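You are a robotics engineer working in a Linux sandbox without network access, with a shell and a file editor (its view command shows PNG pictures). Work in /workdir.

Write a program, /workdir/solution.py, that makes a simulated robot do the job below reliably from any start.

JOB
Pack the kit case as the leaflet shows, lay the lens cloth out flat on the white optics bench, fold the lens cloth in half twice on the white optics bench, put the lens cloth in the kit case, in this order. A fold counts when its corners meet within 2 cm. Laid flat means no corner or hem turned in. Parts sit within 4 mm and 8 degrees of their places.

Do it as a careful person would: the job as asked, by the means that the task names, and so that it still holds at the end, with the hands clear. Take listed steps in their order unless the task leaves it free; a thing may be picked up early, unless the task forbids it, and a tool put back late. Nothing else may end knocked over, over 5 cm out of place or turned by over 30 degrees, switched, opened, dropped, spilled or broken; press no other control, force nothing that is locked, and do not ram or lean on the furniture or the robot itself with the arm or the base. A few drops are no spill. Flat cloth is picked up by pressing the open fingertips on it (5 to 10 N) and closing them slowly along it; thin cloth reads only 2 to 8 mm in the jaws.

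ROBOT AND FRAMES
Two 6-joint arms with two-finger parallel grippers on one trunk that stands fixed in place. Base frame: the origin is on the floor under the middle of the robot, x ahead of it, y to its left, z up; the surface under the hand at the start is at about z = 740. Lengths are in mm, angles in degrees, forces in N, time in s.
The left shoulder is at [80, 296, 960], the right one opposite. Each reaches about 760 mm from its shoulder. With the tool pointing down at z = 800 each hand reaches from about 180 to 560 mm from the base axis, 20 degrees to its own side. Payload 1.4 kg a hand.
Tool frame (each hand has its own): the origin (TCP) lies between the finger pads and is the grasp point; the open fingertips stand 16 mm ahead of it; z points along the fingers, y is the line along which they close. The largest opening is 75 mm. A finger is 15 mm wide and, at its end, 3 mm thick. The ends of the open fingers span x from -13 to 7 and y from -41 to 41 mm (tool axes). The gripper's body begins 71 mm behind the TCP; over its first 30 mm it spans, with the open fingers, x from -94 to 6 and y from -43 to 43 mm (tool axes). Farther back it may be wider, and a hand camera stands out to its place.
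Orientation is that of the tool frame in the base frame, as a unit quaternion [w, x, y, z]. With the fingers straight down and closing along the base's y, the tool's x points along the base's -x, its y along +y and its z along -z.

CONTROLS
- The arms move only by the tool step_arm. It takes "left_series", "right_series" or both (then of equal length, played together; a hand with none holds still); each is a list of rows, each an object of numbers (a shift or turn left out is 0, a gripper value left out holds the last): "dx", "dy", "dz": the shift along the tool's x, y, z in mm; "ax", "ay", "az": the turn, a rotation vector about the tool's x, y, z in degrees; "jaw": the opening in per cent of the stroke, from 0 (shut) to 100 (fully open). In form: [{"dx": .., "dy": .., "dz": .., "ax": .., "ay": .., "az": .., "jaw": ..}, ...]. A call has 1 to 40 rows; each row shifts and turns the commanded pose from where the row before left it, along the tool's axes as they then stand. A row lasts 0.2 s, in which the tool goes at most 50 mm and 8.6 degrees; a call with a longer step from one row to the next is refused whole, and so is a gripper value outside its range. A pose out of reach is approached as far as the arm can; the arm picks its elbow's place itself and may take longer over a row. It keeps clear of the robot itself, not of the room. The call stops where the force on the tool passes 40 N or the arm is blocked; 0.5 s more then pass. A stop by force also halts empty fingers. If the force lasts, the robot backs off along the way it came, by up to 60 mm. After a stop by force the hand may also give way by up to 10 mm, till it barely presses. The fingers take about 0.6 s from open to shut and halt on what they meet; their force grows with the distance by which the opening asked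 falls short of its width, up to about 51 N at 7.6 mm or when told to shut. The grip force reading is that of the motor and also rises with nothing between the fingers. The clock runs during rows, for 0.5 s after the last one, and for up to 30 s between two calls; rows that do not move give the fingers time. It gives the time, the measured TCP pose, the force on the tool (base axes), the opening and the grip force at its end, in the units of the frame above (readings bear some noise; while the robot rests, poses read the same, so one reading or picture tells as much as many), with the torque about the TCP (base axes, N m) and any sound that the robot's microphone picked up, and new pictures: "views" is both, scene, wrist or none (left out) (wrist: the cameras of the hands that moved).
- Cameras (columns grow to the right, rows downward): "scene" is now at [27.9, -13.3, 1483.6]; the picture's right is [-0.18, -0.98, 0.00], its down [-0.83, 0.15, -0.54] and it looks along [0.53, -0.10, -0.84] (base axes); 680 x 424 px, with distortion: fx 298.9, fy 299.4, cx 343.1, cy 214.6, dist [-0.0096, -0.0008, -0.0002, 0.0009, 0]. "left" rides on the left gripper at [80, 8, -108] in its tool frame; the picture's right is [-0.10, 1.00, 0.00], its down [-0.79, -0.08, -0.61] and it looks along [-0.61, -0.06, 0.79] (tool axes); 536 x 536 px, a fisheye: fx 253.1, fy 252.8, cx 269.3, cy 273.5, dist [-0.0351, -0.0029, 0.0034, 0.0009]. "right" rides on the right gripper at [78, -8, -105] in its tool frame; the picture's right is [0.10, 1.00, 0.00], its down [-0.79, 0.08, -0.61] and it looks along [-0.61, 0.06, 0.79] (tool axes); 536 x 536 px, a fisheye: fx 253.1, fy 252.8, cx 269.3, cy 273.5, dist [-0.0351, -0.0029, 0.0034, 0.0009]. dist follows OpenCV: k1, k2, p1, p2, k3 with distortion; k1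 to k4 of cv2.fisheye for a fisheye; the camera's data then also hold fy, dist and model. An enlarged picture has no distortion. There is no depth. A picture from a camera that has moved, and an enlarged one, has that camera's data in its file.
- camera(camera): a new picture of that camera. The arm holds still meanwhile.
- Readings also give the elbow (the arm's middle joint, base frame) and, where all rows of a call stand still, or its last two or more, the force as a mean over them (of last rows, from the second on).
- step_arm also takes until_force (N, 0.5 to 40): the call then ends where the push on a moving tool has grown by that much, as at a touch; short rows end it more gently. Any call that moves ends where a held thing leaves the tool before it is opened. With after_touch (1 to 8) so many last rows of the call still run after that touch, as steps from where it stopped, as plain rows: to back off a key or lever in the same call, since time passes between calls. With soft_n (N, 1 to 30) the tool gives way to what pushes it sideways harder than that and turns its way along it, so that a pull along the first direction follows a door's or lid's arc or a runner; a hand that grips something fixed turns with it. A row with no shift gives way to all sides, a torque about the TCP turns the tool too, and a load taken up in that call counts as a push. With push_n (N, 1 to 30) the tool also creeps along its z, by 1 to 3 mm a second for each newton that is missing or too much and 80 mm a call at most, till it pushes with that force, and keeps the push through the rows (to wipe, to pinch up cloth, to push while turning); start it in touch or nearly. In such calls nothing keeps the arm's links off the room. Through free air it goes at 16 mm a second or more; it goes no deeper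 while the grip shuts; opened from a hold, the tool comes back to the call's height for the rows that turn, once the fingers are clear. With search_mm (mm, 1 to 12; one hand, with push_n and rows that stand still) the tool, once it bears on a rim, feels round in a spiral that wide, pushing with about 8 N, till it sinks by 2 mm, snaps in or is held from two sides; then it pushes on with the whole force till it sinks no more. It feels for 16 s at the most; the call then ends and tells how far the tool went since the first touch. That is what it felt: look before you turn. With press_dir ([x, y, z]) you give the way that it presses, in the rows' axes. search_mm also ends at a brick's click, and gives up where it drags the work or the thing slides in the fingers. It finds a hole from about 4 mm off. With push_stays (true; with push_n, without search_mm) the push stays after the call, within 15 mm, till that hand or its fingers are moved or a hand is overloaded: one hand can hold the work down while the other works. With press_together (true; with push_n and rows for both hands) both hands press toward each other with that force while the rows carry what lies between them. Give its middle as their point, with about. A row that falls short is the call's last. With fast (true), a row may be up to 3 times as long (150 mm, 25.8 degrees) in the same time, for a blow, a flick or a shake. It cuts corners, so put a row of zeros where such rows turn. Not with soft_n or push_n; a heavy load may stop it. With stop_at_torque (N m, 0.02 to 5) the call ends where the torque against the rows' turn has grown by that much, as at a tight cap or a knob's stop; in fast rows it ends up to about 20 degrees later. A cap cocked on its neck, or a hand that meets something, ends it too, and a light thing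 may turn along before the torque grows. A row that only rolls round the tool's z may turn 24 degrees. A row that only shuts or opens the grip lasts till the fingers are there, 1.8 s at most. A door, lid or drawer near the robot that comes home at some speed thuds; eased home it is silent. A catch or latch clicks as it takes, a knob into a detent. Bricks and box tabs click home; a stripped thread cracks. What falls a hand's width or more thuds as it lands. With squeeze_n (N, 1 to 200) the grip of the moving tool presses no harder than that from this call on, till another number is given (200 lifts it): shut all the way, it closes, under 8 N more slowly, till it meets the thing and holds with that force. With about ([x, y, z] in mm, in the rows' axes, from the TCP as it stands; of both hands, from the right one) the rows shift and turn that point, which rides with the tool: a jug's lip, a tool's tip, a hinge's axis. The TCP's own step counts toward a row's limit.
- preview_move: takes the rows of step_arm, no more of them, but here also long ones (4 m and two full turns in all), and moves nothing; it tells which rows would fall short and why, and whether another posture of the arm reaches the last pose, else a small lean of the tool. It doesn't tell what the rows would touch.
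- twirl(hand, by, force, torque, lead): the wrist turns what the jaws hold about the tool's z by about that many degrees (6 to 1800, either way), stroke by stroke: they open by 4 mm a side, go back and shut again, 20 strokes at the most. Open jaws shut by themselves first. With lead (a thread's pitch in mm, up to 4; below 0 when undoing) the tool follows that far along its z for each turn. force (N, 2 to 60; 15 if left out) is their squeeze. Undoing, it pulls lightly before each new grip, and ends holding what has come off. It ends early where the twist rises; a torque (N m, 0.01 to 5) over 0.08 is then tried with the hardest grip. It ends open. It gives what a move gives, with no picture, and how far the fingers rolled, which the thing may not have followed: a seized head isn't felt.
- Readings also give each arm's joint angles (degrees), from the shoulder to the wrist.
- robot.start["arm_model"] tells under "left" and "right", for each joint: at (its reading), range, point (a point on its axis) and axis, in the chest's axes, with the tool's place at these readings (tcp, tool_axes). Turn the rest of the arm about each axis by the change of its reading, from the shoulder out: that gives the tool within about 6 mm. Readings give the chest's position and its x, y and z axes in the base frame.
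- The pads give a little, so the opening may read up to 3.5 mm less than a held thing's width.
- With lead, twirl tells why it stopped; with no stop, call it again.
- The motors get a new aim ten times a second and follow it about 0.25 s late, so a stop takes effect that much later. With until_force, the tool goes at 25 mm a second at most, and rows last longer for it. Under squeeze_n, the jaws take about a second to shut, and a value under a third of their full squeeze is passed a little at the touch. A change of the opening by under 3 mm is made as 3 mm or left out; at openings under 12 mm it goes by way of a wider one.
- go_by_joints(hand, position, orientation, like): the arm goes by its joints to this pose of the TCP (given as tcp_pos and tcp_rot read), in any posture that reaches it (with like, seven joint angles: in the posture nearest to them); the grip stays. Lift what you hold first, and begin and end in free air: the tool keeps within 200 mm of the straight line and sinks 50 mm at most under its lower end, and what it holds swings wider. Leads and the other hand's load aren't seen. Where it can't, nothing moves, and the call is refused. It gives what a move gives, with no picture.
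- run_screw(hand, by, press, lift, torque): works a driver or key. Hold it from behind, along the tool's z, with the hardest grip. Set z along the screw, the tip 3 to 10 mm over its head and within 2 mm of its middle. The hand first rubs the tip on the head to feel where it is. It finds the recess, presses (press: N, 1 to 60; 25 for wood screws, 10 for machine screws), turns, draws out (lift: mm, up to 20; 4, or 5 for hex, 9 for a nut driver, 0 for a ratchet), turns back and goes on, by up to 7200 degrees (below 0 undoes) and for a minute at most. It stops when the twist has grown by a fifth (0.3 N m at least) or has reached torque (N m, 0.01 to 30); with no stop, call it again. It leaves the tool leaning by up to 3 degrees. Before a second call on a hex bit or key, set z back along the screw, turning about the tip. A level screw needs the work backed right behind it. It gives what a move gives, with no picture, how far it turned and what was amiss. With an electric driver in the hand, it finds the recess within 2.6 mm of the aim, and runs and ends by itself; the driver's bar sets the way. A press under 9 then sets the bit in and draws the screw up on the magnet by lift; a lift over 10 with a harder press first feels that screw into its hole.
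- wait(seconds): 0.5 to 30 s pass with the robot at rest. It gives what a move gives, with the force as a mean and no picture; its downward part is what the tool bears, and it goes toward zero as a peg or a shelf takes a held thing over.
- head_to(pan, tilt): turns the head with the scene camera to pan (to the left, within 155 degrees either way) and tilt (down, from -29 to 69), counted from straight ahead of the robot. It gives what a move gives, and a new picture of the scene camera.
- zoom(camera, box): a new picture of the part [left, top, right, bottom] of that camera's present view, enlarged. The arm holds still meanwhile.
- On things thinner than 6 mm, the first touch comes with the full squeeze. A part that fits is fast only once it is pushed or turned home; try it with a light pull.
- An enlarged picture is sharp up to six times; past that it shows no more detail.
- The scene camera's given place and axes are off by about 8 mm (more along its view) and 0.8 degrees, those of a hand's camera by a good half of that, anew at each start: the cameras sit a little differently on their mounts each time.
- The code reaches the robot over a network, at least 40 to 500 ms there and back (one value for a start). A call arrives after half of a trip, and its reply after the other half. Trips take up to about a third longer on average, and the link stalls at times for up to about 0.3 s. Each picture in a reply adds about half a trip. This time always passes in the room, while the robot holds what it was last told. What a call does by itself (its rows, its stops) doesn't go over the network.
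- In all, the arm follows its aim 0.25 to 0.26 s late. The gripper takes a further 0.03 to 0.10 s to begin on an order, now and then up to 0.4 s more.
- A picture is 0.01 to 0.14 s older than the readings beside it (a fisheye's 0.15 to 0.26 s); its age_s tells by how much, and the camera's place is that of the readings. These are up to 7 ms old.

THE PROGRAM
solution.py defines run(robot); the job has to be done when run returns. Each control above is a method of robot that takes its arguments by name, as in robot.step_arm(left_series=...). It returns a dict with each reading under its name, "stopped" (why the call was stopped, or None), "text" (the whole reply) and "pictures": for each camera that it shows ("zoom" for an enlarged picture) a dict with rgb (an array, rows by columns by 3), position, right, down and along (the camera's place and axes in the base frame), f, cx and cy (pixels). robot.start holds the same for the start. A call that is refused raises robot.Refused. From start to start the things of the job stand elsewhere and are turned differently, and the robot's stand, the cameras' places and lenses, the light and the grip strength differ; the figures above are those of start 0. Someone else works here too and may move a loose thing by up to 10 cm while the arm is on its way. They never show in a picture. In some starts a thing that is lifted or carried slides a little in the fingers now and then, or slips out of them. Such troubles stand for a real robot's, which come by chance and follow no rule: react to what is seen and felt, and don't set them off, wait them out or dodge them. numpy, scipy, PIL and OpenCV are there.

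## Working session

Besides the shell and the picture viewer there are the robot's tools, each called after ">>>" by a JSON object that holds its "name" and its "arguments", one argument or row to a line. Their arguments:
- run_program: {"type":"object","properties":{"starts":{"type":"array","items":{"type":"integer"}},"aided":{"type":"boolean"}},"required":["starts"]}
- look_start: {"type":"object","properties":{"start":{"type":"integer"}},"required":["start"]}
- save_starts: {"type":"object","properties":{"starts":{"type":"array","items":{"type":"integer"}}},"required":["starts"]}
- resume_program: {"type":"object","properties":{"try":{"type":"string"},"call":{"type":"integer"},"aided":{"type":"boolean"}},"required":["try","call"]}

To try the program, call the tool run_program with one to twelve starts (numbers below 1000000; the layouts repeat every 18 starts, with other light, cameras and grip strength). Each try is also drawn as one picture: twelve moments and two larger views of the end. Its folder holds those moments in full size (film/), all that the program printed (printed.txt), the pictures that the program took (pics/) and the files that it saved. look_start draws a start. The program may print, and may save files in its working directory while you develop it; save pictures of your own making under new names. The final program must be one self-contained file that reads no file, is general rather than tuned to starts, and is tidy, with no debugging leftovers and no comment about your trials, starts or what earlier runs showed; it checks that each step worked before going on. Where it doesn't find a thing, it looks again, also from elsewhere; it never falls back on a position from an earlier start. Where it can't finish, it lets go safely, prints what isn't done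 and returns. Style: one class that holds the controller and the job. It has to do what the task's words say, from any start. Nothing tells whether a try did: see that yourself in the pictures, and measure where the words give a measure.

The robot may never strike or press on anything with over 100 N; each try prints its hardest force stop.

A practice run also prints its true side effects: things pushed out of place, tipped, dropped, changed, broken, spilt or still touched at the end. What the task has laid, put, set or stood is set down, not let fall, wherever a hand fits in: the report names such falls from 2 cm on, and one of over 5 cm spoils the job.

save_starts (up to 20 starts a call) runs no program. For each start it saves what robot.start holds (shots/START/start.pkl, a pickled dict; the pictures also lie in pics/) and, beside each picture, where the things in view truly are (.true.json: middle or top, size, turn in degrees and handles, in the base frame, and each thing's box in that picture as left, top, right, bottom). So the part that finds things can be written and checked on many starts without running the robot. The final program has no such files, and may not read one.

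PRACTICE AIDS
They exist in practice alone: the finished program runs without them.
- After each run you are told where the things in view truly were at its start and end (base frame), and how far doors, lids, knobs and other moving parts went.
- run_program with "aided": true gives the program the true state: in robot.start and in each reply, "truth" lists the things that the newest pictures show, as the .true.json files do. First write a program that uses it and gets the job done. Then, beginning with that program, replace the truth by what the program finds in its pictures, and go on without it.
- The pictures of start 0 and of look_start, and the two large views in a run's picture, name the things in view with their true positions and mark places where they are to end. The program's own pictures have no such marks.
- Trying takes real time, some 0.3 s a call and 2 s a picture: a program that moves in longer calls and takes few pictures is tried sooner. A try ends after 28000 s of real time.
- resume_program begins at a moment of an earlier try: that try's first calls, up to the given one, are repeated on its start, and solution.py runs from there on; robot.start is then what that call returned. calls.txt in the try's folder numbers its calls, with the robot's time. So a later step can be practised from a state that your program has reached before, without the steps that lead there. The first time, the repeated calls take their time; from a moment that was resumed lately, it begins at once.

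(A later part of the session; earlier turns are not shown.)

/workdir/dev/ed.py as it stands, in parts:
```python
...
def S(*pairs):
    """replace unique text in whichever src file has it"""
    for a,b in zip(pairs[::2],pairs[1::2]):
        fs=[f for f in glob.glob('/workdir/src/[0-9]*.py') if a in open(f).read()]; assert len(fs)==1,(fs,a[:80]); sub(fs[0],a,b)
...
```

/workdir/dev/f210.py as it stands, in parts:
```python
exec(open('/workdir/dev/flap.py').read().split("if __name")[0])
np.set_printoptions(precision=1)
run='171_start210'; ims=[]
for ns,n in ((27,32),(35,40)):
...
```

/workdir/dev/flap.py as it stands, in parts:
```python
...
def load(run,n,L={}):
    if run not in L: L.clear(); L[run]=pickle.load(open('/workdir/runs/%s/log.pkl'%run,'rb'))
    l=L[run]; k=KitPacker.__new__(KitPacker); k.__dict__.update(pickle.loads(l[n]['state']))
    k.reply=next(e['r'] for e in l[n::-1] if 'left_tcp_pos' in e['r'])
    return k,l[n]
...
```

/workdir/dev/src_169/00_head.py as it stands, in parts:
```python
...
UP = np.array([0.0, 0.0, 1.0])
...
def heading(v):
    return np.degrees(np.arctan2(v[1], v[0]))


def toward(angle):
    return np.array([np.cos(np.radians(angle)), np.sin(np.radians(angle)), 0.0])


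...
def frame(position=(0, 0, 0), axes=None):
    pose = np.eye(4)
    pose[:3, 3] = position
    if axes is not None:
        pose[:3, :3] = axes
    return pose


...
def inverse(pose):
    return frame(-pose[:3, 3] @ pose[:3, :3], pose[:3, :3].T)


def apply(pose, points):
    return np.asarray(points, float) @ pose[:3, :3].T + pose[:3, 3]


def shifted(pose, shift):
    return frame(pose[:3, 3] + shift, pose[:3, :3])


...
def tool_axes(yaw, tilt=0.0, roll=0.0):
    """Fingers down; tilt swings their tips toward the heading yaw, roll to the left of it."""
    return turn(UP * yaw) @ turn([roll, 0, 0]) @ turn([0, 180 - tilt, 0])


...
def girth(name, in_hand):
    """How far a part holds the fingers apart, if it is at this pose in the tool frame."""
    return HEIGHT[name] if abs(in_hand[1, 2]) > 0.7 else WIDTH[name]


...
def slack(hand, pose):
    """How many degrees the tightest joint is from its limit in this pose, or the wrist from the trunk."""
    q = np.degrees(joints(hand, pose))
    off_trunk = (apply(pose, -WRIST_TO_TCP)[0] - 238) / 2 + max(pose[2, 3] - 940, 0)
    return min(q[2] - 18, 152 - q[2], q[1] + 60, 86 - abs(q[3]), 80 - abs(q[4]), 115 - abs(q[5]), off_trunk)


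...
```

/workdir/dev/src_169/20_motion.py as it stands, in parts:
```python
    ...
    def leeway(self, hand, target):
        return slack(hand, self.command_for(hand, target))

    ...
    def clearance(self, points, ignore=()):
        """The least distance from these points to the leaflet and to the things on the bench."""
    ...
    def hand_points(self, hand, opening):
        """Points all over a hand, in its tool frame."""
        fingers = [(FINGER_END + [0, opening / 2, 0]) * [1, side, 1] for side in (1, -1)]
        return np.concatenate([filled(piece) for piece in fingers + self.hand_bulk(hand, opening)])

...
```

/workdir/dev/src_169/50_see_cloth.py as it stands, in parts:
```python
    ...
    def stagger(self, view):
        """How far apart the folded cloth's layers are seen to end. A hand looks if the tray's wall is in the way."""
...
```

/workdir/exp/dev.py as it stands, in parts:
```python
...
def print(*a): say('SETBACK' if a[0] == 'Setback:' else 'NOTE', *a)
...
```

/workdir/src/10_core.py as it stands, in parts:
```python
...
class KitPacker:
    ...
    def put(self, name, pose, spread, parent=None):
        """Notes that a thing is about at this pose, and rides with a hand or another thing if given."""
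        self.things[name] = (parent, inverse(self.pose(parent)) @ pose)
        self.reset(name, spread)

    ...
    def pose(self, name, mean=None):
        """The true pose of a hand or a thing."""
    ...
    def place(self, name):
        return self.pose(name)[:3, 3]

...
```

```bash
cd /workdir && cat src/40_pack.py src/90_run.py
```

```text
    # ------------------------------------------------------------------ packing the parts

    def seat(self, name):
        base, place = SEATS[name]
        return self.pose(base) @ frame(place)

    def off_seat(self, name):
        return length(apply(self.pose(name), HEIGHT[name] * UP) - apply(self.seat(name), HEIGHT[name] * UP))

    def holding(self, name, goal):
        """The pose of the hand that holds a part when the part is at the goal."""
        return goal @ inverse(self.pose(name)) @ self.pose(self.things[name][0])

    def ease(self, hand, pose, body, ignore):
        """How comfortably a hand gets down to this pose; below 0 it cannot."""
        leeway = min(self.leeway(hand, pose), self.leeway(hand, shifted(pose, 60 * UP)))
        if leeway < 0 or apply(pose, body)[:, 2].min() < BENCH:
            return -1
        room = min(self.clearance(apply(pose, body) + lift * UP, ignore) for lift in (0, 25, 60))
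        swing = abs(wrap(heading(pose[:3, 1]) - 90 - np.degrees(joints(hand, pose)[0])))
        return -1 if room < 1 else 100 + min(leeway, 30) + 4 * min(room, 12) - 0.3 * swing

    def best_turn(self, hand, name, in_hand, goal):
        """The goal, turned as the part's symmetry allows so that it suits the hand best, and how well it does."""
        body, ignore = self.hand_points(hand, girth(name, in_hand) + 14), (name, "case", SEATS[name][0])
        step = 360 if lying(goal) else 90 if name == "camera" else 15
        goals = [frame(goal[:3, 3], turn(yaw * UP) @ goal[:3, :3]) for yaw in range(0, 360, step)]
        scores = [self.ease(hand, option @ inverse(in_hand), body, ignore) for option in goals]
        return goals[np.argmax(scores)], max(scores)

    def grasps(self, name):
        """Tool poses, each with its tilt, in which the fingers fit round a part."""
        part = self.pose(name)
        if lying(part):
            yaws, tilts = heading(part[:3, 2]) + np.arange(0, 360, 90), (-45, -20, 0, 20, 32, 45)
        else:
            yaws = heading(part[:3, 0]) + np.arange(0, 360, 90 if name == "camera" else 15)
            tilts = (-8, 2, 12, 22, 32, 42)
        for yaw, tilt in itertools.product(yaws, tilts):
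            axes = tool_axes(yaw, tilt)
            position = apply(part, 26 * lying(part) * UP) - axes @ [-2, 0, 8]
            if not lying(part):
                position[2] = part[2, 3] + (3 if name in CAPS else 25) - (axes @ [7, 0, 16])[2]
            yield frame(position, axes), tilt

    def choose_grasp(self, hand, name, goal):
        """The tool pose in which to grasp a part so that it can be set down at the goal, or None."""
        easiest = {}
        for grasp, tilt in self.grasps(name):
            if slack(hand, grasp) < -19:
                continue
            in_hand = inverse(grasp) @ self.pose(name)
            score = self.ease(hand, grasp, self.hand_points(hand, girth(name, in_hand) + 22), (name,))
            kind = tilt, round(in_hand[0, 2])
            if score > easiest.get(kind, [0])[0]:
                easiest[kind] = score, grasp
        best, best_score = None, 0
        for (tilt, _), (score, grasp) in easiest.items():
            at_goal = self.best_turn(hand, name, inverse(grasp) @ self.pose(name), goal)[1]
            if at_goal > 0 and score + at_goal - 0.7 * abs(tilt - 12) > best_score:
                best, best_score = grasp, score + at_goal - 0.7 * abs(tilt - 12)
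        return best

    def route(self, hand, target, body, ignore, floor):
        """Poses on the straight way to the target, each as low as the things below it and the floor allow."""
        start = self.pose(hand)
        count = int(max(length(np.array(gap(start, target))) / [25, 8])) + 2
        poses = [blend(start, target, share) for share in np.linspace(0, 1, count)]
        heights = []
        for pose in poses:
            points, z = apply(pose, body) - pose[2, 3] * UP, floor
            while self.clearance(points + z * UP, ignore) < 24 and z < floor + 75:
                z += 5
            heights.append(z)
        heights = ndimage.maximum_filter1d(heights, 3)
        poses = [frame(at_height(pose[:3, 3], z), pose[:3, :3]) for pose, z in zip(poses, heights)]
        for pose in poses[1:-1]:
            while pose[0, 3] > 300 and (self.clearance(apply(pose, body), self.things) < 15 or slack(hand, pose) < -17):
                pose[0, 3] -= 10
        return poses + [target]

    def pick(self, hand, name, grasp):
        """Grasps a part, watching it with the hand's camera on the way down."""
        offset, hover = inverse(self.pose(name)) @ grasp, shifted(grasp, 60 * UP)
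        self.girth, self.taken_from = girth(name, inverse(offset)), self.pose(name)
        wide = self.girth + 22
        way = self.route(hand, hover, self.hand_points(hand, wide), (), max(hover[2, 3], min(self.place(hand)[2], 880)))
        for lift in (60, 32, 0):
            target = shifted(self.pose(name) @ offset, lift * UP)
            if lift == 60:
                reply = self.travel({hand: way}, jaw=wide, views="wrist")
            else:
                reply = self.travel({hand: [target]}, pace=10, relative=lift == 0, views="wrist")
            self.doubt(name, [0.7, 0.7, 0, 0, 0, 0])
            if self.observe(self.view(reply, hand), draws=2 * (lift == 60)).get(name, 0) < 0.5:
                raise Setback("the %s is not where it was" % name)
        if self.place(hand)[2] - target[2, 3] > 5:
            raise Setback("the hand did not get down to the " + name)
        self.grip([hand], self.girth + 12, self.girth + 4, 0, 0, squeeze_n=30)
        if abs(self.opening(hand) - self.girth + 1.5) > 4:
            raise Setback("the %s was not grasped squarely" % name)
        in_hand = inverse(self.pose(hand)) @ self.pose(name)
        in_hand[:3, :3], in_hand[1, 3] = offset[:3, :3].T, -HEIGHT[name] / 2 * offset[2, 1]
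        self.put(name, self.pose(hand) @ in_hand, [1.5, 1, 2, 1.5, 1.5, 0.5], hand)
        self.handled.add(name)
        reply = self.rise([hand], self.place(hand)[2] + 15, pace=8, views="wrist")
        self.observe(self.view(reply, hand), draws=2)
        self.check_hold(hand, name)

    def check_hold(self, hand, name):
        if self.opening(hand) < self.girth - 4.5:
            raise Setback("the %s slipped in the fingers" % name)

    def carry(self, hand, name, goal):
        """Carries a part, low over the bench, to a goal pose."""
        in_hand = inverse(self.pose(hand)) @ self.pose(name)
        load = apply(in_hand, np.r_[ring(20, 0), ring(10, 0), ring(20, HEIGHT[name])])
        body = np.r_[self.hand_points(hand, self.girth), load]
        target = self.holding(name, goal)
        floor = BENCH + 14 - (load @ target[2, :3]).min()
        self.travel({hand: self.route(hand, target, body, (name,), floor)}, pace=26)
        self.check_hold(hand, name)

    def inspect_hold(self, hand, name):
        """Sees from two sides how a part sits in the fingers, and that the case is where it was."""
        for spread in (1, 6):
            self.doubt(name, spread * np.array([1, 1, 1.5, 1.5, 1.5, 0.3]))
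            views = self.picture(hand), self.close_up(self.place(name) + box((-70, 70), (-120, 120), (-30, 50)))
            near, far = (self.observe(view, draws=2 * spread) for view in views)
            self.check_hold(hand, name)
            held = near.get(name, 0) > (0.6 if far.get(name, 1) > 0.6 else 0.85)
            if held and max(near.get("case", 0), far.get("case", 0)) > 0.6:
                return
        raise Setback("the %s or the case is not as expected" % name)

    def touch_down(self, hand, name, goal):
        """Lowers a held part to a pose. Friction bends the way alike each time, so a miss is aimed off."""
        pose, bias = self.holding(name, goal), np.zeros(3)
        for _ in range(5):
            self.go(hand, shifted(pose, bias + 11 * UP), shifted(pose, bias - UP), pace=4)
            self.check_hold(hand, name)
            miss = (self.place(name) - goal[:3, 3]) * [1, 1, 0]
            if length(miss) < 0.8:
                break
            bias -= 0.7 * miss

    def release(self, hand, name, pose, parent=None):
        self.grip([hand], self.girth + 4, self.girth + 14)
        self.put(name, pose, [1.5, 1.5, 1.5, 2, 2, 2] if parent else [2, 2, 0, 0, 0, 3], parent)
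        self.rise([hand], self.place(hand)[2] + 55, pace=12)

    def insert(self, hand, name):
        """Brings a held part over its seat, lowers it in and lets go."""
        goal = self.best_turn(hand, name, inverse(self.pose(hand)) @ self.pose(name), self.seat(name))[0]
        turned, depth, aside = inverse(self.seat(name)) @ goal, DEPTH[name], np.array([0.6 * (name in CAPS), 0, 0])
        self.carry(hand, name, shifted(goal, (depth + 22) * UP))
        for attempt in range(6):
            self.inspect_hold(hand, name)
            goal = self.seat(name) @ turned
            self.touch_down(hand, name, shifted(goal, depth * UP + aside))
            foot = (inverse(self.pose(hand)) @ self.pose(name))[:3, 3]
            home = shifted(self.pose(hand), (goal[2, 3] - self.place(name)[2]) * UP)
            if name in CAPS:
                self.press({hand: shifted(home, [1.2, 0, 2])}, foot, [9, 9, 1])
                miss = (self.place(name) - goal[:3, 3] - 0.7) * [1, 1, 0]
                if name in self.clicked or length(miss) < 2.3:
                    break
                aside -= 0.7 * miss
            else:
                self.go(hand, shifted(home, (depth - 12) * UP), pace=3, relative=True)
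                if self.place(name)[2] - goal[2, 3] < depth - 6:
                    self.go(hand, home, pace=4, relative=True)
                    self.press({hand: home}, foot, [3, 0.5])
                    break
                aside = 1.3 * (attempt > 0) * toward(90 * attempt + 90)
            self.travel({hand: [shifted(home, (depth + 16) * UP)]}, pace=6)
        else:
            raise Setback("the %s did not go in" % name)
        self.check_hold(hand, name)
        self.release(hand, name, goal, SEATS[name][0])

    def press_home(self, name, forces, aside=(0, 0, 0)):
        """Presses on a part's top with shut fingertips, harder and harder, till it clicks."""
        hand, tip = "right", np.array([4, 0, 16])
        top = apply(self.pose(name), HEIGHT[name] * UP) + aside
        for tilt in (10, 15, 20, 25, 30):
            axes = tool_axes(heading(top - SHOULDER * [1, -1, 1]), tilt)
            pose = frame(top - axes @ tip, axes)
            if self.leeway(hand, pose) > 20:
                break
        self.travel({hand: [shifted(pose, 35 * UP)]}, jaw=0, rest=2)
        self.travel({hand: [shifted(pose, 6 * UP)]}, pace=8, relative=True)
        for force in forces:
            reply = self.press({hand: pose}, tip, [force], rest=1)
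            if reply["stopped"] or name in self.clicked:
                break
        if not reply["stopped"]:
            self.press({hand: pose}, tip, [force / 2, 0])
        self.rise([hand], top[2] + 55, pace=12)

    def misfit(self, name):
        """How far a part is seen to be from its seat, in mm."""
        self.doubt(name, [1, 1, 1, 2, 2, 1])
        seat = self.seat(name)[:3, 3]
        axes = tool_axes(heading(seat - SHOULDER * [1, -1, 1]), 22)
        reply = self.travel({"right": [frame(at_height(seat, BENCH + 135), axes)]}, jaw=70, views="wrist")
        views = self.view(reply, "right"), self.close_up(seat + box((-70, 70), (-110, 110), (0, 50)))
        if max([self.observe(view, draws=2).get(name, 0) for view in views]) < 0.6:
            return np.inf
        return self.off_seat(name)

    def free_spot(self, hand, name):
        """A place on the bench for a part, rather on this hand's side, where the hand can lean either way."""
        spots = grid(np.arange(260, 600, 20), np.arange(-240, 241, 20)).reshape(-1, 3)
        cloth = spots[sample(coloured(self.scene, "cloth"), self.project(self.scene, spots), 0)]
        wish = self.random.normal([390, 90 * SIDE[hand], BENCH], [35, 45, 0])
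        def room(spot):
            from_cloth = length(cloth - spot).min(initial=70)
            return min(self.clearance(spot[None], (name,)), from_cloth, spot[0] - self.front_edge)
        return max(spots, key=lambda spot: room(spot) - 0.3 * length(spot - wish))

    def set_down(self, hand, name, spot):
        """Stands a held part on the bench."""
        goal = self.best_turn(hand, name, inverse(self.pose(hand)) @ self.pose(name), spot)[0]
        self.carry(hand, name, shifted(goal, 14 * UP))
        self.go(hand, self.holding(name, shifted(goal, -3 * UP)), pace=4)
        self.release(hand, name, goal)

    def bring_near(self, name):
        """Stands a part where the right hand gets at it well, or lays it there if it cannot be stood up at once."""
        part = self.pose(name)
        stances = [frame(axes=turn(yaw * UP)) for yaw in (40, 70, 10, 25, 55, 85)]
        if lying(part):
            stances += [frame(WIDTH[name] / 2 * UP, turn((yaw - heading(part[:3, 2])) * UP) @ part[:3, :3])
                        for yaw in (180, 140, 220, 100, 260)]
        for stance, hand in itertools.product(stances, ("right", "left")):
            goal = shifted(stance, self.free_spot(hand if lying(part) else "right", name))
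            grasp = self.choose_grasp(hand, name, goal)
            if grasp is not None:
                self.park([OTHER[hand]])
                self.pick(hand, name, grasp)
                self.set_down(hand, name, goal)
                return self.look_for(name)
        self.drag(name)

    def drag(self, name):
        """Shut fingertips press on a part that cannot be grasped where it is, and draw it into the open."""
        middle, home = self.middle(name), self.free_spot("right", name)
        top = middle + (WIDTH if lying(self.pose(name)) else HEIGHT)[name] / 2 * UP
        del self.things[name]
        def promise(way):
            early, late = (self.clearance(middle + np.outer(shares, way)) for shares in ((0.3, 0.6), 1))
            return 3 * min(early, 25) + min(late, 70) - 0.5 * length(middle + way - home)
        way = max((60 * toward(angle) for angle in range(0, 360, 15)), key=promise)
        for yaw, hand in itertools.product((0, 30, -30, 60, -60, 90, -90), ("right", "left")):
            poses = [self.upright(hand, top + share * way, yaw) for share in (0, 0.5, 1, 1)]
            if all(pose is not None for pose in poses):
                self.handled.add(name)
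                self.park([OTHER[hand]])
                self.stroke({hand: poses}, (4, 4, 4, 0))
                return self.look_for(name)
        raise Setback("no hand can get at the " + name)

    def fetch(self, name):
        """Takes a part into the right hand, in such a way that it can go into its seat."""
        for _ in range(4):
            grasp = None if lying(self.pose(name)) else self.choose_grasp("right", name, self.seat(name))
            if grasp is not None:
                return self.pick("right", name, grasp)
            self.bring_near(name)
        raise Setback("the right hand cannot grasp the " + name)

    def pack(self, name):
        """Gets one part into its seat and sees that it is there."""
        if name not in self.things:
            self.look_for(name)
        self.at_work = name
        if self.off_seat(name) > 3 and name not in self.clicked:
            self.fetch(name)
            self.insert("right", name)
        misfit = self.misfit(name)
        for attempt in range(3):
            if misfit > 5 or misfit < 3 and (name in self.clicked or name not in CAPS):
                break
            forces = (3, 10, 15, 20, 24, 27) if name in CAPS else (3, 8)
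            self.press_home(name, forces, 5 * (attempt > 0) * toward(120 * attempt))
            misfit = self.misfit(name)
        if misfit > 3 and name not in self.clicked:
            raise Setback("the %s is not in its seat" % name)


    # ------------------------------------------------------------------ the job

    def put_back(self, hand, name):
        """Sets a held part down on the bench, also one that has sagged in the fingers."""
        self.girth = min(self.girth, self.opening(hand) + 1.5)
        self.rise([hand], BENCH + 100, pace=8)
        self.succeeds(functools.partial(self.inspect_hold, hand, name))
        self.set_down(hand, name, self.taken_from if lying(self.taken_from) else frame(self.free_spot(hand, name)))

    def free_hands(self):
        """Sets down what the hands hold and lifts them clear. The part at work has to be found anew."""
        name = self.at_work
        for _ in range(3):
            hand = self.things.get(name, [None])[0]
            if hand in SIDE and self.opening(hand) > self.girth - 9:
                self.succeeds(functools.partial(self.put_back, hand, name))
        self.things.pop(name, None)
        if self.holders:
            self.drop_off()
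        for hand in SIDE:
            if self.place(hand)[2] < BENCH + 120:
                self.grip([hand], 52, 52)
                self.rise([hand], BENCH + 130, pace=15)

    def succeeds(self, *steps):
        """Takes these steps; a picture that cannot be made sense of is a setback like any other."""
        try:
            for step in steps:
                step()
        except (Setback, self.robot.Refused, LookupError, ValueError, cv2.error) as setback:
            print("Setback:", setback)
            return False
        return True

    def do_job(self):
        steps = [("finding the things", self.survey)]
        steps += [("packing the " + name, functools.partial(self.pack, name)) for name in PARTS]
        steps += [("spreading, folding and stowing the cloth", self.put_cloth_away)]
        while steps and any(self.succeeds(self.free_hands, steps[0][1]) for _ in range(12)):
            self.at_work = None
            print("Done:", steps.pop(0)[0])
        if steps:
            if not any(self.succeeds(self.free_hands, functools.partial(self.park, SIDE)) for _ in range(3)):
                self.grip(SIDE, 52, 52)
            print("Not done:", "; ".join(title for title, _ in steps))


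def run(robot):
    KitPacker(robot).do_job()
```

```bash
cd /workdir && cat > /tmp/e.py <<'E'
exec(open('/workdir/dev/ed.py').read())
S("self.stagger(view) < 21 + allowance","self.stagger(view) < 19.5 + allowance",
  "self.stagger(view) < 18 + 2 * moved + allowance","self.stagger(view) < 17 + 2 * moved + allowance")
E
python3 /tmp/e.py; cat src/10_core.py | sed -n 1,200p; cat src/20_motion.py
```

```text
Corner = namedtuple("Corner", "tip out flaw")
Sheet = namedtuple("Sheet", "far_left near_left near_right far_right")
# The inner finger comes down on the cloth at the spot, the outer one a span from it toward the heading out.
Pinch = namedtuple("Pinch", "spot out yaw span least_tilt roll")


class Setback(Exception):
    """A step did not work out and has to be begun again."""


class KitPacker:
    def __init__(self, robot):
        self.robot = robot
        self.reply = robot.start
        self.random = np.random.default_rng(0)
        self.mean, self.cov, self.slots = np.zeros(0), np.zeros((0, 0)), {}
        self.things, self.handled, self.clicked, self.holders = {}, set(), set(), set()
        self.leaflet = self.front_edge = self.at_work = self.girth = self.taken_from = None
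        self.lays, self.rounds, self.openness, self.loose_end, self.spine = 0, 1, [], -30, None
        self.aim = {hand: self.read_pose(hand) for hand in SIDE}
        self.traces, self.steps, self.vain_looks = {}, [], 0
        self.posture = {hand: joints(hand, self.aim[hand]) for hand in SIDE}
        self.scene = self.view(robot.start, "scene")
        self.reset("scene mount", [6, 6, 10, 0.6, 0.6, 0.6])
        for hand in SIDE:
            self.reset(hand + " mount", [3, 3, 5, 0.4, 0.4, 0.4])
            self.reset(hand + " zero", [1.5, 1.5, 2.5, 2.5, 2.5, 1.5])
            self.reset(hand + " gain", [0.6, 1, 1, 1, 0.6, 0.3])
            self.reset(hand + " base", [10, 6, 5, 0.4, 0.8, 0.2])
            self.reset(hand + " play", PLAY)

    # ------------------------------------------------------------------ calls and pictures

    def call(self, control, **arguments):
        reply = getattr(self.robot, control)(**arguments)
        if self.at_work in CAPS and any(sound in str(reply.get("heard")) for sound in ("snap", "click")):
            self.clicked.add(self.at_work)
        if "left_tcp_pos" in reply:
            self.reply = reply
            for hand in SIDE:
                posture = joints(hand, self.read_pose(hand))
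                self.forget_play(hand, length(posture - self.posture[hand]))
                self.posture[hand] = posture
        return reply

    def read_pose(self, hand):
        w, *xyz = self.reply[hand + "_tcp_rot"]
        angle = 2 * np.degrees(np.arctan2(length(xyz), w))
        return frame(self.reply[hand + "_tcp_pos"], turn(unit(xyz) * angle))

    def opening(self, hand):
        return self.reply[hand + "_opening"]

    @staticmethod
    def view(reply, camera, key=None):
        return dict(reply["pictures"][key or camera], camera=camera)

    def picture(self, camera):
        return self.view(self.call("camera", camera=camera), camera)

    def face(self, point):
        way = np.asarray(point) - [0, 0, self.scene["position"][2]]
        tilt = np.clip(np.degrees(np.arctan2(-way[2], length(way[:2]) - 30)), 0, 66)
        self.scene = self.view(self.call("head_to", pan=float(heading(way)), tilt=float(tilt)), "scene")

    def enlarge(self, view, points):
        """A new, enlarged picture of the part of a camera's present view that just holds these points."""
        pixels, camera = self.project(view, points), view["camera"]
        size = np.array(view["rgb"].shape[1::-1])
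        half = size / 2 * np.clip((np.ptp(pixels, axis=0) / size).max(), 1 / 7, 1)
        middle = np.clip((pixels.min(0) + pixels.max(0)) / 2, half, size - half)
        edges = [int(round(v)) for v in np.r_[middle - half, middle + half]]
        return self.view(self.call("zoom", camera=camera, box=edges), camera, "zoom")

    def close_up(self, points):
        if not in_picture(self.scene, self.project(self.scene, points), 12).all():
            self.face(np.mean(points, 0))
        return self.enlarge(self.scene, points)

    # ------------------------------------------------------------------ the filter

    def reset(self, name, spread):
        """Starts the six error terms of this name anew."""
        if name not in self.slots:
            self.slots[name] = np.arange(6) + len(self.mean)
            self.mean, self.cov = np.pad(self.mean, (0, 6)), np.pad(self.cov, (0, 6))
        slot = self.slots[name]
        self.mean[slot] = self.cov[slot] = self.cov[:, slot] = 0
        self.doubt(name, spread)

    def doubt(self, name, spread):
        slot = self.slots[name]
        self.cov[slot, slot] += np.square(spread)

    def belief(self):
        return self.mean.copy(), self.cov.copy(), dict(self.things), dict(self.slots)

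    def restore(self, belief):
        self.mean, self.cov, self.things, self.slots = (item.copy() for item in belief)

    def forget_play(self, hand, travel):
        """What the arm's model leaves unexplained holds only near the posture where it was seen."""
        slot, kept = self.slots[hand + " play"], np.exp(-travel / 0.7)
        self.mean[slot] *= kept
        self.cov[slot] *= kept
        self.cov[:, slot] *= kept
        self.doubt(hand + " play", PLAY * np.sqrt(1 - kept ** 2))

    def put(self, name, pose, spread, parent=None):
        """Notes that a thing is about at this pose, and rides with a hand or another thing if given."""
        self.things[name] = (parent, inverse(self.pose(parent)) @ pose)
        self.reset(name, spread)

    def true_pose(self, hand, posture, mean):
        zero, gain, base, play = (mean[self.slots[hand + term]] for term in (" zero", " gain", " base", " play"))
        pose = chain(hand, posture + np.radians(zero + gain * (posture - MID_POSTURE)))[0]
        foot = SHOULDER * [1, SIDE[hand], 1]
        return shifted(nudge(base) @ shifted(pose, -foot), foot) @ nudge(play)

    def pose(self, name, mean=None):
        """The true pose of a hand or a thing."""
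        mean = self.mean if mean is None else mean
        if name is None:
            return np.eye(4)
        if name in SIDE:
            return self.true_pose(name, self.posture[name], mean)
        parent, pose = self.things[name]
        return self.pose(parent, mean) @ pose @ nudge(mean[self.slots[name]])

    def place(self, name):
        return self.pose(name)[:3, 3]

    def middle(self, name):
        return apply(self.pose(name), HEIGHT[name] / 2 * UP)

    def terms(self, name):
        """The filter's entries on which the pose of a hand or a thing depends."""
        if name in SIDE:
            return [i for term in (" zero", " gain", " base", " play") for i in self.slots[name + term]]
        return list(self.slots[name]) + self.terms(self.things[name][0]) if name in self.things else []

    def eye(self, view, mean=None):
        """The true pose of the camera that took a picture; a hand must not have moved since."""
        mean = self.mean if mean is None else mean
        camera = view["camera"]
        if "mount" not in view:
            axes = turn(turn_vector(np.array([view["right"], view["down"], view["along"]], float).T))
            view["mount"] = frame(view["position"], axes)
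            if camera in SIDE:
                view["mount"] = inverse(self.read_pose(camera)) @ view["mount"]
        carrier = self.pose(camera if camera in SIDE else None, mean)
        return carrier @ view["mount"] @ nudge(mean[self.slots[camera + " mount"]])

    def project(self, view, points):
        return to_pixels(view, apply(inverse(self.eye(view)), points))

    def on_level(self, view, pixels, z=BENCH):
        """Where the rays through these pixels meet a level plane."""
        eye = self.eye(view)
        rays = to_rays(view, pixels) @ eye[:3, :3].T
        return eye[:3, 3] + rays * ((z - eye[2, 3]) / np.minimum(rays[..., 2:], -1e-3))

    def absorb(self, terms, step, information):
        """Takes over a fit that moved these terms by step and gained this information on them."""
        prior = self.cov[np.ix_(terms, terms)]
        link = self.cov[:, terms]
        self.mean = self.mean + link @ np.linalg.solve(prior + 1e-9 * np.eye(len(terms)), step)
        self.cov = self.cov - link @ np.linalg.solve(np.eye(len(terms)) + information @ prior, information) @ link.T
        self.cov = (self.cov + self.cov.T) / 2

    # ------------------------------------------------------------------ outlines

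    def pieces(self, name):
        """The convex pieces of a thing or of a hand's finger ends, in its own frame."""
        if name in SIDE:
            return [(FINGER_END + [0, self.opening(name) / 2, 0]) * [1, side, 1] for side in (1, -1)]
        return SHAPES[name]

    def hand_bulk(self, hand, opening):
        """Generous convex pieces round a gripper and, last, its camera, in the tool frame."""
        roots = [(FINGER_ROOT + [0, opening / 2, 0]) * [1, side, 1] for side in (1, -1)]
        return roots + GRIPPER + [box((-10, 108), 8 * SIDE[hand] + np.array([-15, 15]), (-140, -98))]

    def robot_bulk(self, camera):
        """Convex pieces of the robot that may hide things from a camera, in the base frame."""
        bulk = []
        for hand in SIDE:
            pieces = self.hand_bulk(hand, self.opening(hand))
            bulk += [apply(self.pose(hand), piece) for piece in (pieces[:-1] if hand == camera else pieces)]
            if hand != camera:
                points, cube = chain(hand, self.posture[hand])[1], box(*[(-48, 48)] * 3)
                bulk += [np.r_[cube + a, cube + b, cube + a + 50 * UP] for a, b in zip(points[1:4], points[2:5])]
        return bulk

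    def hidden(self, view, points):
        """Which points the robot or the leaflet hides in a picture."""
        from_base = inverse(self.eye(view))
        rays = unit(apply(from_base, points))
        sheet = apply(self.leaflet, [up * LEAFLET_SLOPE + [0, y, 0] for up in (30, 300) for y in (-210, 210)])
        rims = [apply(from_base, piece) for piece in self.robot_bulk(view["camera"]) + [sheet]]

    # ------------------------------------------------------------------ motion

    def command_for(self, hand, target):
        """The pose to ask of an arm so that its tool truly gets to the target."""
        pose = target
        for _ in range(4):
            posture = joints(hand, pose)
            pose = chain(hand, posture)[0] @ inverse(self.true_pose(hand, posture, self.mean)) @ target
        return pose

    def leeway(self, hand, target):
        return slack(hand, self.command_for(hand, target))

    def first_in_reach(self, hand, poses, margin):
        return next((pose for pose in poses if slack(hand, pose) > -19 and self.leeway(hand, pose) > margin), None)

    def leaning(self, hand, pose, margin=0):
        """The pose, leant about the fingertips as far as the reach or the trunk makes needful."""
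        tip = apply(pose, TIP)
        hinges = toward(heading(tip - SHOULDER * [1, SIDE[hand], 1]) - 90), toward(90)
        leant = (frame(tip, turn(lean * hinge) @ pose[:3, :3]) @ frame(-TIP)
                 for lean in range(0, 91, 3) for hinge in hinges)
        reached = self.first_in_reach(hand, leant, margin)
        return pose if reached is None else reached

    def clearance(self, points, ignore=()):
        """The least distance from these points to the leaflet and to the things on the bench."""
        sheet = self.leaflet @ frame(axes=turn([0, np.degrees(np.arcsin(LEAFLET_SLOPE[0])), 0]))
        gaps = [outside_box(apply(inverse(sheet), points), (-4, -216, -100), (200, 216, 304))]
        for name in set(self.things) - set(ignore):
            local = apply(inverse(self.pose(name)), points)
            if name == "case":
                hollow = np.minimum(outside_box(local - TRAY, (-103, -103, -200), (103, 103, 900)),
                                    outside_box(local, (76, -104, FOAM), (144, 104, 900)))
                gaps.append(np.maximum(outside_box(local, *SHAPES[name][0][[0, -1]]), -hollow))
            else:
                gaps.append(outside_box(np.c_[length(local[:, :2]), local[:, 2]], (-19, -9), (19, HEIGHT[name])))
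        return np.min(gaps)

    def over_tray(self, points, margin=0):
        return np.abs(apply(inverse(self.pose("case")), points) - TRAY)[..., :2].max() < 107 + margin

    def floor_under(self, points):
        """How high over the bench that lies which is under these points: the bench, the tray's floor or the foam."""
        local = apply(inverse(self.pose("case")), points)[..., :2]
        in_case = outside_box(local, *SHAPES["case"][0][[0, -1], :2]) < 0
        return in_case * np.where(local[..., 0] > 72, FOAM, TRAY[2])

    def ground(self, points):
        return points * [1, 1, 0] + (BENCH + self.floor_under(points))[..., None] * UP

    def hand_points(self, hand, opening):
        """Points all over a hand, in its tool frame."""
        fingers = [(FINGER_END + [0, opening / 2, 0]) * [1, side, 1] for side in (1, -1)]
        return np.concatenate([filled(piece) for piece in fingers + self.hand_bulk(hand, opening)])

    def move(self, paths, pace=40, relative=False, **options):
        """Leads hands through lists of true poses.

        With relative, each arm keeps its present lag behind its command, so that small steps come true.
        """
        ways = {}
        for hand, path in paths.items():
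            lag, twist = gap(self.read_pose(hand), self.aim[hand]) if relative else np.zeros((2, 3))
            commands = [self.command_for(hand, self.leaning(hand, pose)) for pose in path]
            ways[hand] = [frame(c[:3, 3] + lag, turn(twist) @ c[:3, :3]) for c in commands]
        return self.follow(ways, pace, **options)

    def follow(self, commands, pace, jaw=None, rest=0, **options):
        """Goes through lists of commanded poses; pace is the longest row, jaw the opening in mm."""
        ways = {hand: [self.aim[hand], *way] for hand, way in commands.items()}
        rest += 3 * ("views" in options)  # A picture is older than its readings, so the arm has to settle first.
        legs = np.array([[length(np.array(gap(a, b))) for a, b in zip(way, way[1:])] for way in ways.values()])
        counts = np.ceil((legs / [pace, 8]).max((0, 2)) + 1e-6).astype(int)
        steps = {hand: [blend(a, b, (i + 1) / n) for a, b, n in zip(way, way[1:], counts) for i in range(n)]
                 + way[-1:] * rest for hand, way in ways.items()}
        for first in range(0, counts.sum() + rest, 40):
            batch = {hand: poses[first:first + 40] for hand, poses in steps.items()}
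            reply = self.play(batch, [] if jaw is None else [jaw], **options)
            if reply["stopped"]:
                break
        return reply

    def play(self, steps, openings, **options):
        """Sends one call's rows and keeps track of the commanded poses."""
        series = {}
        for hand, poses in steps.items():
            poses.insert(0, self.aim[hand])
            changes = [inverse(a) @ b for a, b in zip(poses, poses[1:])]
            rows = [np.r_[change[:3, 3], turn_vector(change[:3, :3])].round(4).tolist() for change in changes]
            series[hand + "_series"] = [dict(zip(("dx", "dy", "dz", "ax", "ay", "az"), row)) for row in rows]
            for row, opening in zip(series[hand + "_series"], openings):
                row["jaw"] = float(opening / 0.75)
        reply = self.call("step_arm", **series, **options)
        if any("out of reach" in key for key in reply):
            reply["stopped"] = reply["stopped"] or "out of reach"
        for hand, poses in steps.items():
            self.aim[hand] = poses[-1]
            if reply["stopped"]:
                self.aim[hand], self.traces[hand] = self.read_pose(hand), np.zeros((2, 0, 3))
        return reply

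    def realign(self, hand):
        """After a stop the commanded pose is not known well; it is fitted to the poses read in free air since."""
        marks = 50 * np.r_[np.eye(3), -np.eye(3)]
        aimed, read = (np.r_[earlier[-90:], apply(pose, marks)]
                       for earlier, pose in zip(self.traces[hand], (self.aim[hand], self.read_pose(hand))))
        left, _, right = np.linalg.svd((read - read.mean(0)).T @ (aimed - aimed.mean(0)))
        fix = frame(read.mean(0), left @ right) @ frame(-aimed.mean(0))
        self.aim[hand], self.traces[hand] = fix @ self.aim[hand], (apply(fix, aimed), read)

    def go(self, hand, *poses, **options):
        return self.move({hand: poses}, **options)

    def travel(self, paths, **options):
        """A move that ends in free air, where the readings tell what the arms have been commanded."""
        reply = self.move(paths, **options)
        if reply["stopped"]:
            raise Setback("the move was stopped: " + reply["stopped"])
        for hand in set(paths) & set(self.traces):
            self.realign(hand)
        return reply

    def loaded(self, hand, pose, point, force):
        """The command under which the soft arm stays in a pose while a point of its tool presses down with a force."""
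        command = self.command_for(hand, pose)
        posture = joints(hand, command)
        _, pivots, axes = chain(hand, posture)
        return chain(hand, posture - force * np.cross(axes, apply(command, point) - pivots)[:, 2] / STIFFNESS)[0]

    def press(self, poses, point, forces, **options):
        """Hands press straight down with one force after the other; point is where, in the tool frame."""
        steps = {hand: [self.loaded(hand, pose, point, force) for force in forces] for hand, pose in poses.items()}
        return self.follow(steps, 10, **options)

    def grip(self, hands, *openings, **options):
        rows = [{"jaw": opening / 0.75} for opening in openings]
        return self.call("step_arm", **{hand + "_series": rows for hand in hands}, **options)

    def rise(self, hands, height, **options):
        """Lifts hands straight up, to this height of the TCP at the least."""
        return self.travel({hand: [shifted(self.pose(hand), UP * max(0, height - self.place(hand)[2]))]
                            for hand in hands}, **options)

    def park(self, hands, **options):
        """Takes hands out of the scene camera's sight."""
        spots = {hand: frame([250, 520 * SIDE[hand], 980], tool_axes(30 * SIDE[hand])) for hand in hands}
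        paths = {hand: [shifted(self.pose(hand), UP * max(0, 870 - self.place(hand)[2])), spot]
                 for hand, spot in spots.items() if length(spot[:3, 3] - self.place(hand)) > 50}
        if paths:
            self.travel(paths, pace=48, **options)
```

```bash
cd /workdir && sed -n 1,30p dev/flap.py; ls tries 2>/dev/null | tail -5; ls
```

```text
import sys,pickle,glob,re
exec(''.join(open(f).read() for f in sorted(glob.glob('/workdir/src/[0-9]*.py'))))
np.set_printoptions(precision=0,suppress=True)
def load(run,n,L={}):
    if run not in L: L.clear(); L[run]=pickle.load(open('/workdir/runs/%s/log.pkl'%run,'rb'))
    l=L[run]; k=KitPacker.__new__(KitPacker); k.__dict__.update(pickle.loads(l[n]['state']))
    k.reply=next(e['r'] for e in l[n::-1] if 'left_tcp_pos' in e['r'])
    return k,l[n]
def top(k,v,at,sc=4,size=(400,400),marks=True):
    H,W=size; u=k.project(v,grid(at[0]-(np.arange(H)-H/2)/sc,at[1]-(np.arange(W)-W/2)/sc,742)).astype(np.float32)
    im=cv2.remap(v['rgb'][...,::-1].copy(),u[...,0],u[...,1],cv2.INTER_CUBIC); px=lambda p:(int(W/2-(p[1]-at[1])*sc),int(H/2-(p[0]-at[0])*sc))
    return im,px
def truth(k): return (np.array(k.T['lens cloth']['own_corners'])+(k.place('case')-k.T['kit case']['centre'])*[1,1,0])[k.order]
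if __name__=='__main__':
    ims=[]
    for run in sys.argv[1:]:
        t=open('/workdir/runs/%s/out.txt'%run).read().split('\n'); i=[j for j,l in enumerate(t) if 'NOTE sight' in l][0]; n=int(t[i-1].split()[1])
        k,e=load(run,n); v=k.view(e['r'],'scene','zoom'); c=truth(k); im,px=top(k,v,c.mean(0),3)
        for i,p in enumerate(c): cv2.circle(im,px(k.on_level(v,k.project(v,p),742)),3,[(255,0,0),(0,255,0),(255,255,0),(255,0,255)][i],-1)
        cv2.putText(im,run,(5,20),0,.6,(255,0,0),2); ims.append(im)
    while len(ims)%4: ims.append(ims[0]*0)
    cv2.imwrite('/workdir/dev/m.png',np.vstack([np.hstack(ims[i:i+4]) for i in range(0,len(ims),4)]))
__pycache__
dev
exp
pics
runs
shots
solution.py
src
start0
```

```bash
cd /workdir && cat > dev/g210.py <<'E'
exec(open('/workdir/dev/flap.py').read().split("if __name")[0])
import time
np.set_printoptions(precision=1)
run='171_start210'
k,e=load(run,39)
T=np.array([614,-265,783])+(k.place('case')-[498,-355,0])*[1,1,0]
print('case',k.place('case'),heading(k.pose('case')[:3,0]),'local',apply(inverse(k.pose('case')),T),'leaflet',k.leaflet[:3,3], list(k.things))
for flip in (0,180):
    k.put('lens',frame(T-25*toward(-4+flip),tool_axes(-4+flip,90)),[0,2,2,3,0,0]); part=k.pose('lens')
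    for hand in ('right',):
        for dy in (0,90,180,270):
            for roll in (0,-20,20,-30,30):
                R=[]
                for tilt in (-45,-20,0,20,32,45,55):
                    best=None
                    for up in (0,5,10,14):
                        axes=tool_axes(heading(part[:3,2])+dy,tilt,roll); g=frame(apply(part,26*UP)-axes@[-2,0,8]+up*UP,axes)
                        ih=inverse(g)@part; w=min(girth('lens',ih)+22,75)
                        lee=min(k.leeway(hand,g),k.leeway(hand,shifted(g,60*UP))) if slack(hand,g)>-19 else -99
                        room=min(k.clearance(apply(g,k.hand_points(hand,w))+l*UP,('lens',)) for l in (0,25,60))
                        if lee>0 and (best is None or room>best[2]+0.5): best=(up,round(lee),round(room,1))
                    if best: R.append((tilt,)+best)
                if R: print(flip,hand,dy,roll,R)
    break
E
time python3 dev/g210.py; grep -n "def upright" -A14 src/*.py; grep -n "def stroke" -A25 src/*.py
```

```text
case [ 499.2 -353.   740. ] 0.17696032119053323 local [116.3  89.6  43. ] leaflet [710. -63. 740.] ['case', 'dust cap', 'lens cap', 'camera', 'lens']
0 right 0 0 [(32, 14, 24, np.float64(-8.2)), (45, 14, 50, np.float64(-8.4)), (55, 14, 64, np.float64(-8.2))]
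0 right 0 -20 [(32, 14, 16, np.float64(2.1)), (45, 14, 46, np.float64(1.9)), (55, 14, 56, np.float64(2.0))]
0 right 0 20 [(32, 14, 30, np.float64(-10.4)), (45, 10, 55, np.float64(-11.4)), (55, 14, 65, np.float64(-11.1))]
0 right 0 -30 [(32, 14, 11, np.float64(-0.6)), (45, 14, 44, np.float64(-0.8)), (55, 14, 48, np.float64(-0.8))]
0 right 0 30 [(32, 14, 33, np.float64(-11.7)), (45, 14, 56, np.float64(-11.4)), (55, 5, 64, np.float64(-12.1))]
0 right 90 -20 [(0, 14, 10, np.float64(6.0)), (20, 14, 17, np.float64(5.3)), (32, 14, 17, np.float64(5.3)), (45, 14, 14, np.float64(5.8)), (55, 14, 8, np.float64(1.1))]
0 right 90 -30 [(-20, 14, 18, np.float64(1.2)), (0, 14, 34, np.float64(2.2)), (20, 14, 29, np.float64(3.3)), (32, 14, 25, np.float64(2.7)), (45, 14, 21, np.float64(2.5)), (55, 14, 15, np.float64(1.9))]
0 right 270 20 [(-20, 14, 16, np.float64(4.8)), (0, 14, 15, np.float64(3.8)), (20, 14, 6, np.float64(5.5))]
0 right 270 30 [(-45, 14, 21, np.float64(-6.6)), (-20, 14, 29, np.float64(1.6)), (0, 14, 23, np.float64(3.0)), (20, 14, 16, np.float64(3.3)), (32, 14, 10, np.float64(2.5))]
src/60_cloth.py:13:    def upright(self, hand, point, yaw, roll=0, span=0, least_tilt=0):
src/60_cloth.py-14-        """A pose with the fingertips side by side at a point, tilted no more than is needed, or None."""
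src/60_cloth.py-15-        closing_line = TIP + grid([0], np.linspace(-span, span, 9) / 2, 0)[0]
src/60_cloth.py-16-        body, other = np.r_[self.hand_points(hand, span), closing_line], OTHER[hand]
src/60_cloth.py-17-        neighbour = apply(self.pose(other), np.r_[self.hand_points(other, 0)[::5], [-WRIST_TO_TCP]])
src/60_cloth.py-18-        for tilt in np.arange(least_tilt, 38, 3):
src/60_cloth.py-19-            axes = tool_axes(yaw, tilt, roll)
src/60_cloth.py-20-            pose = frame(point - axes @ TIP + 6 * abs(axes[2, 0]) * UP, axes)
src/60_cloth.py-21-            if self.first_in_reach(hand, [pose], 5) is not None:
src/60_cloth.py-22-                points, commanded = apply(pose, body), apply(self.command_for(hand, pose), body)
src/60_cloth.py-23-                room = min(self.clearance(points), outside_box(commanded, *BOARD).min() - 10)
src/60_cloth.py-24-                wrists = length(apply(pose, -WRIST_TO_TCP) - neighbour[-1])
src/60_cloth.py-25-                if room > 4 and wrists > 175 and length(points[::5, None] - neighbour).min() > 45 - 1.2 * least_tilt:
src/60_cloth.py-26-                    return pose
src/60_cloth.py-27-        return None
src/60_cloth.py:124:    def stroke(self, ways, forces):
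src/60_cloth.py-125-        """Shut fingertips come down, go through their poses, pressing with one force at each, and rise."""
src/60_cloth.py-126-        self.land({hand: way[0] for hand, way in ways.items()}, 0)
src/60_cloth.py-127-        self.follow({hand: [self.loaded(hand, pose, TIP, force) for pose, force in zip(way, forces)]
src/60_cloth.py-128-                     for hand, way in ways.items()}, 5)
src/60_cloth.py-129-        self.lift(ways, 70)
src/60_cloth.py-130-
src/60_cloth.py-131-    def cloth_at_tips(self, hand):
src/60_cloth.py-132-        """How much of the space at a hand's fingertips is cloth in the last picture of its camera."""
src/60_cloth.py-133-        view, ahead = self.view(self.reply, hand), TIP + box((0,), range(-24, 25, 4), (4, 8, 12))
src/60_cloth.py-134-        return sample(coloured(view, "cloth"), self.project(view, apply(self.pose(hand), ahead)), 0).mean()
src/60_cloth.py-135-
src/60_cloth.py-136-    def let_go(self, hands):
src/60_cloth.py-137-        """Hands open, rise and turn away from the cloth; if it stays caught on a finger, it is shaken off."""
src/60_cloth.py-138-        self.grip(hands, 8, 16, 24, 36)
src/60_cloth.py-139-        self.lift(hands, 70)
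src/60_cloth.py-140-        spots = {hand: np.array([440, self.tip(hand)[1] + 30 * SIDE[hand], BENCH + 180]) for hand in hands}
src/60_cloth.py-141-        poses = {hand: self.tilted(hand, spot, 40 * SIDE[hand]) for hand, spot in spots.items()}
src/60_cloth.py-142-        self.travel({hand: [pose] for hand, pose in poses.items()}, views="wrist")
src/60_cloth.py-143-        for jolt in ([0, 0, -60], [50, 0, -40], [0, 0, -90], [-50, 0, -40]):
src/60_cloth.py-144-            ways = {hand: [shifted(pose, jolt), pose] * 3 for hand, pose in poses.items()}
src/60_cloth.py-145-            if max(map(self.cloth_at_tips, hands)) > 0.08:
src/60_cloth.py-146-                self.travel(ways, pace=100, fast=True, views="wrist")
src/60_cloth.py-147-        self.holders -= set(hands)
real	0m3.310s
user	0m3.391s
sys	0m0.092s
```

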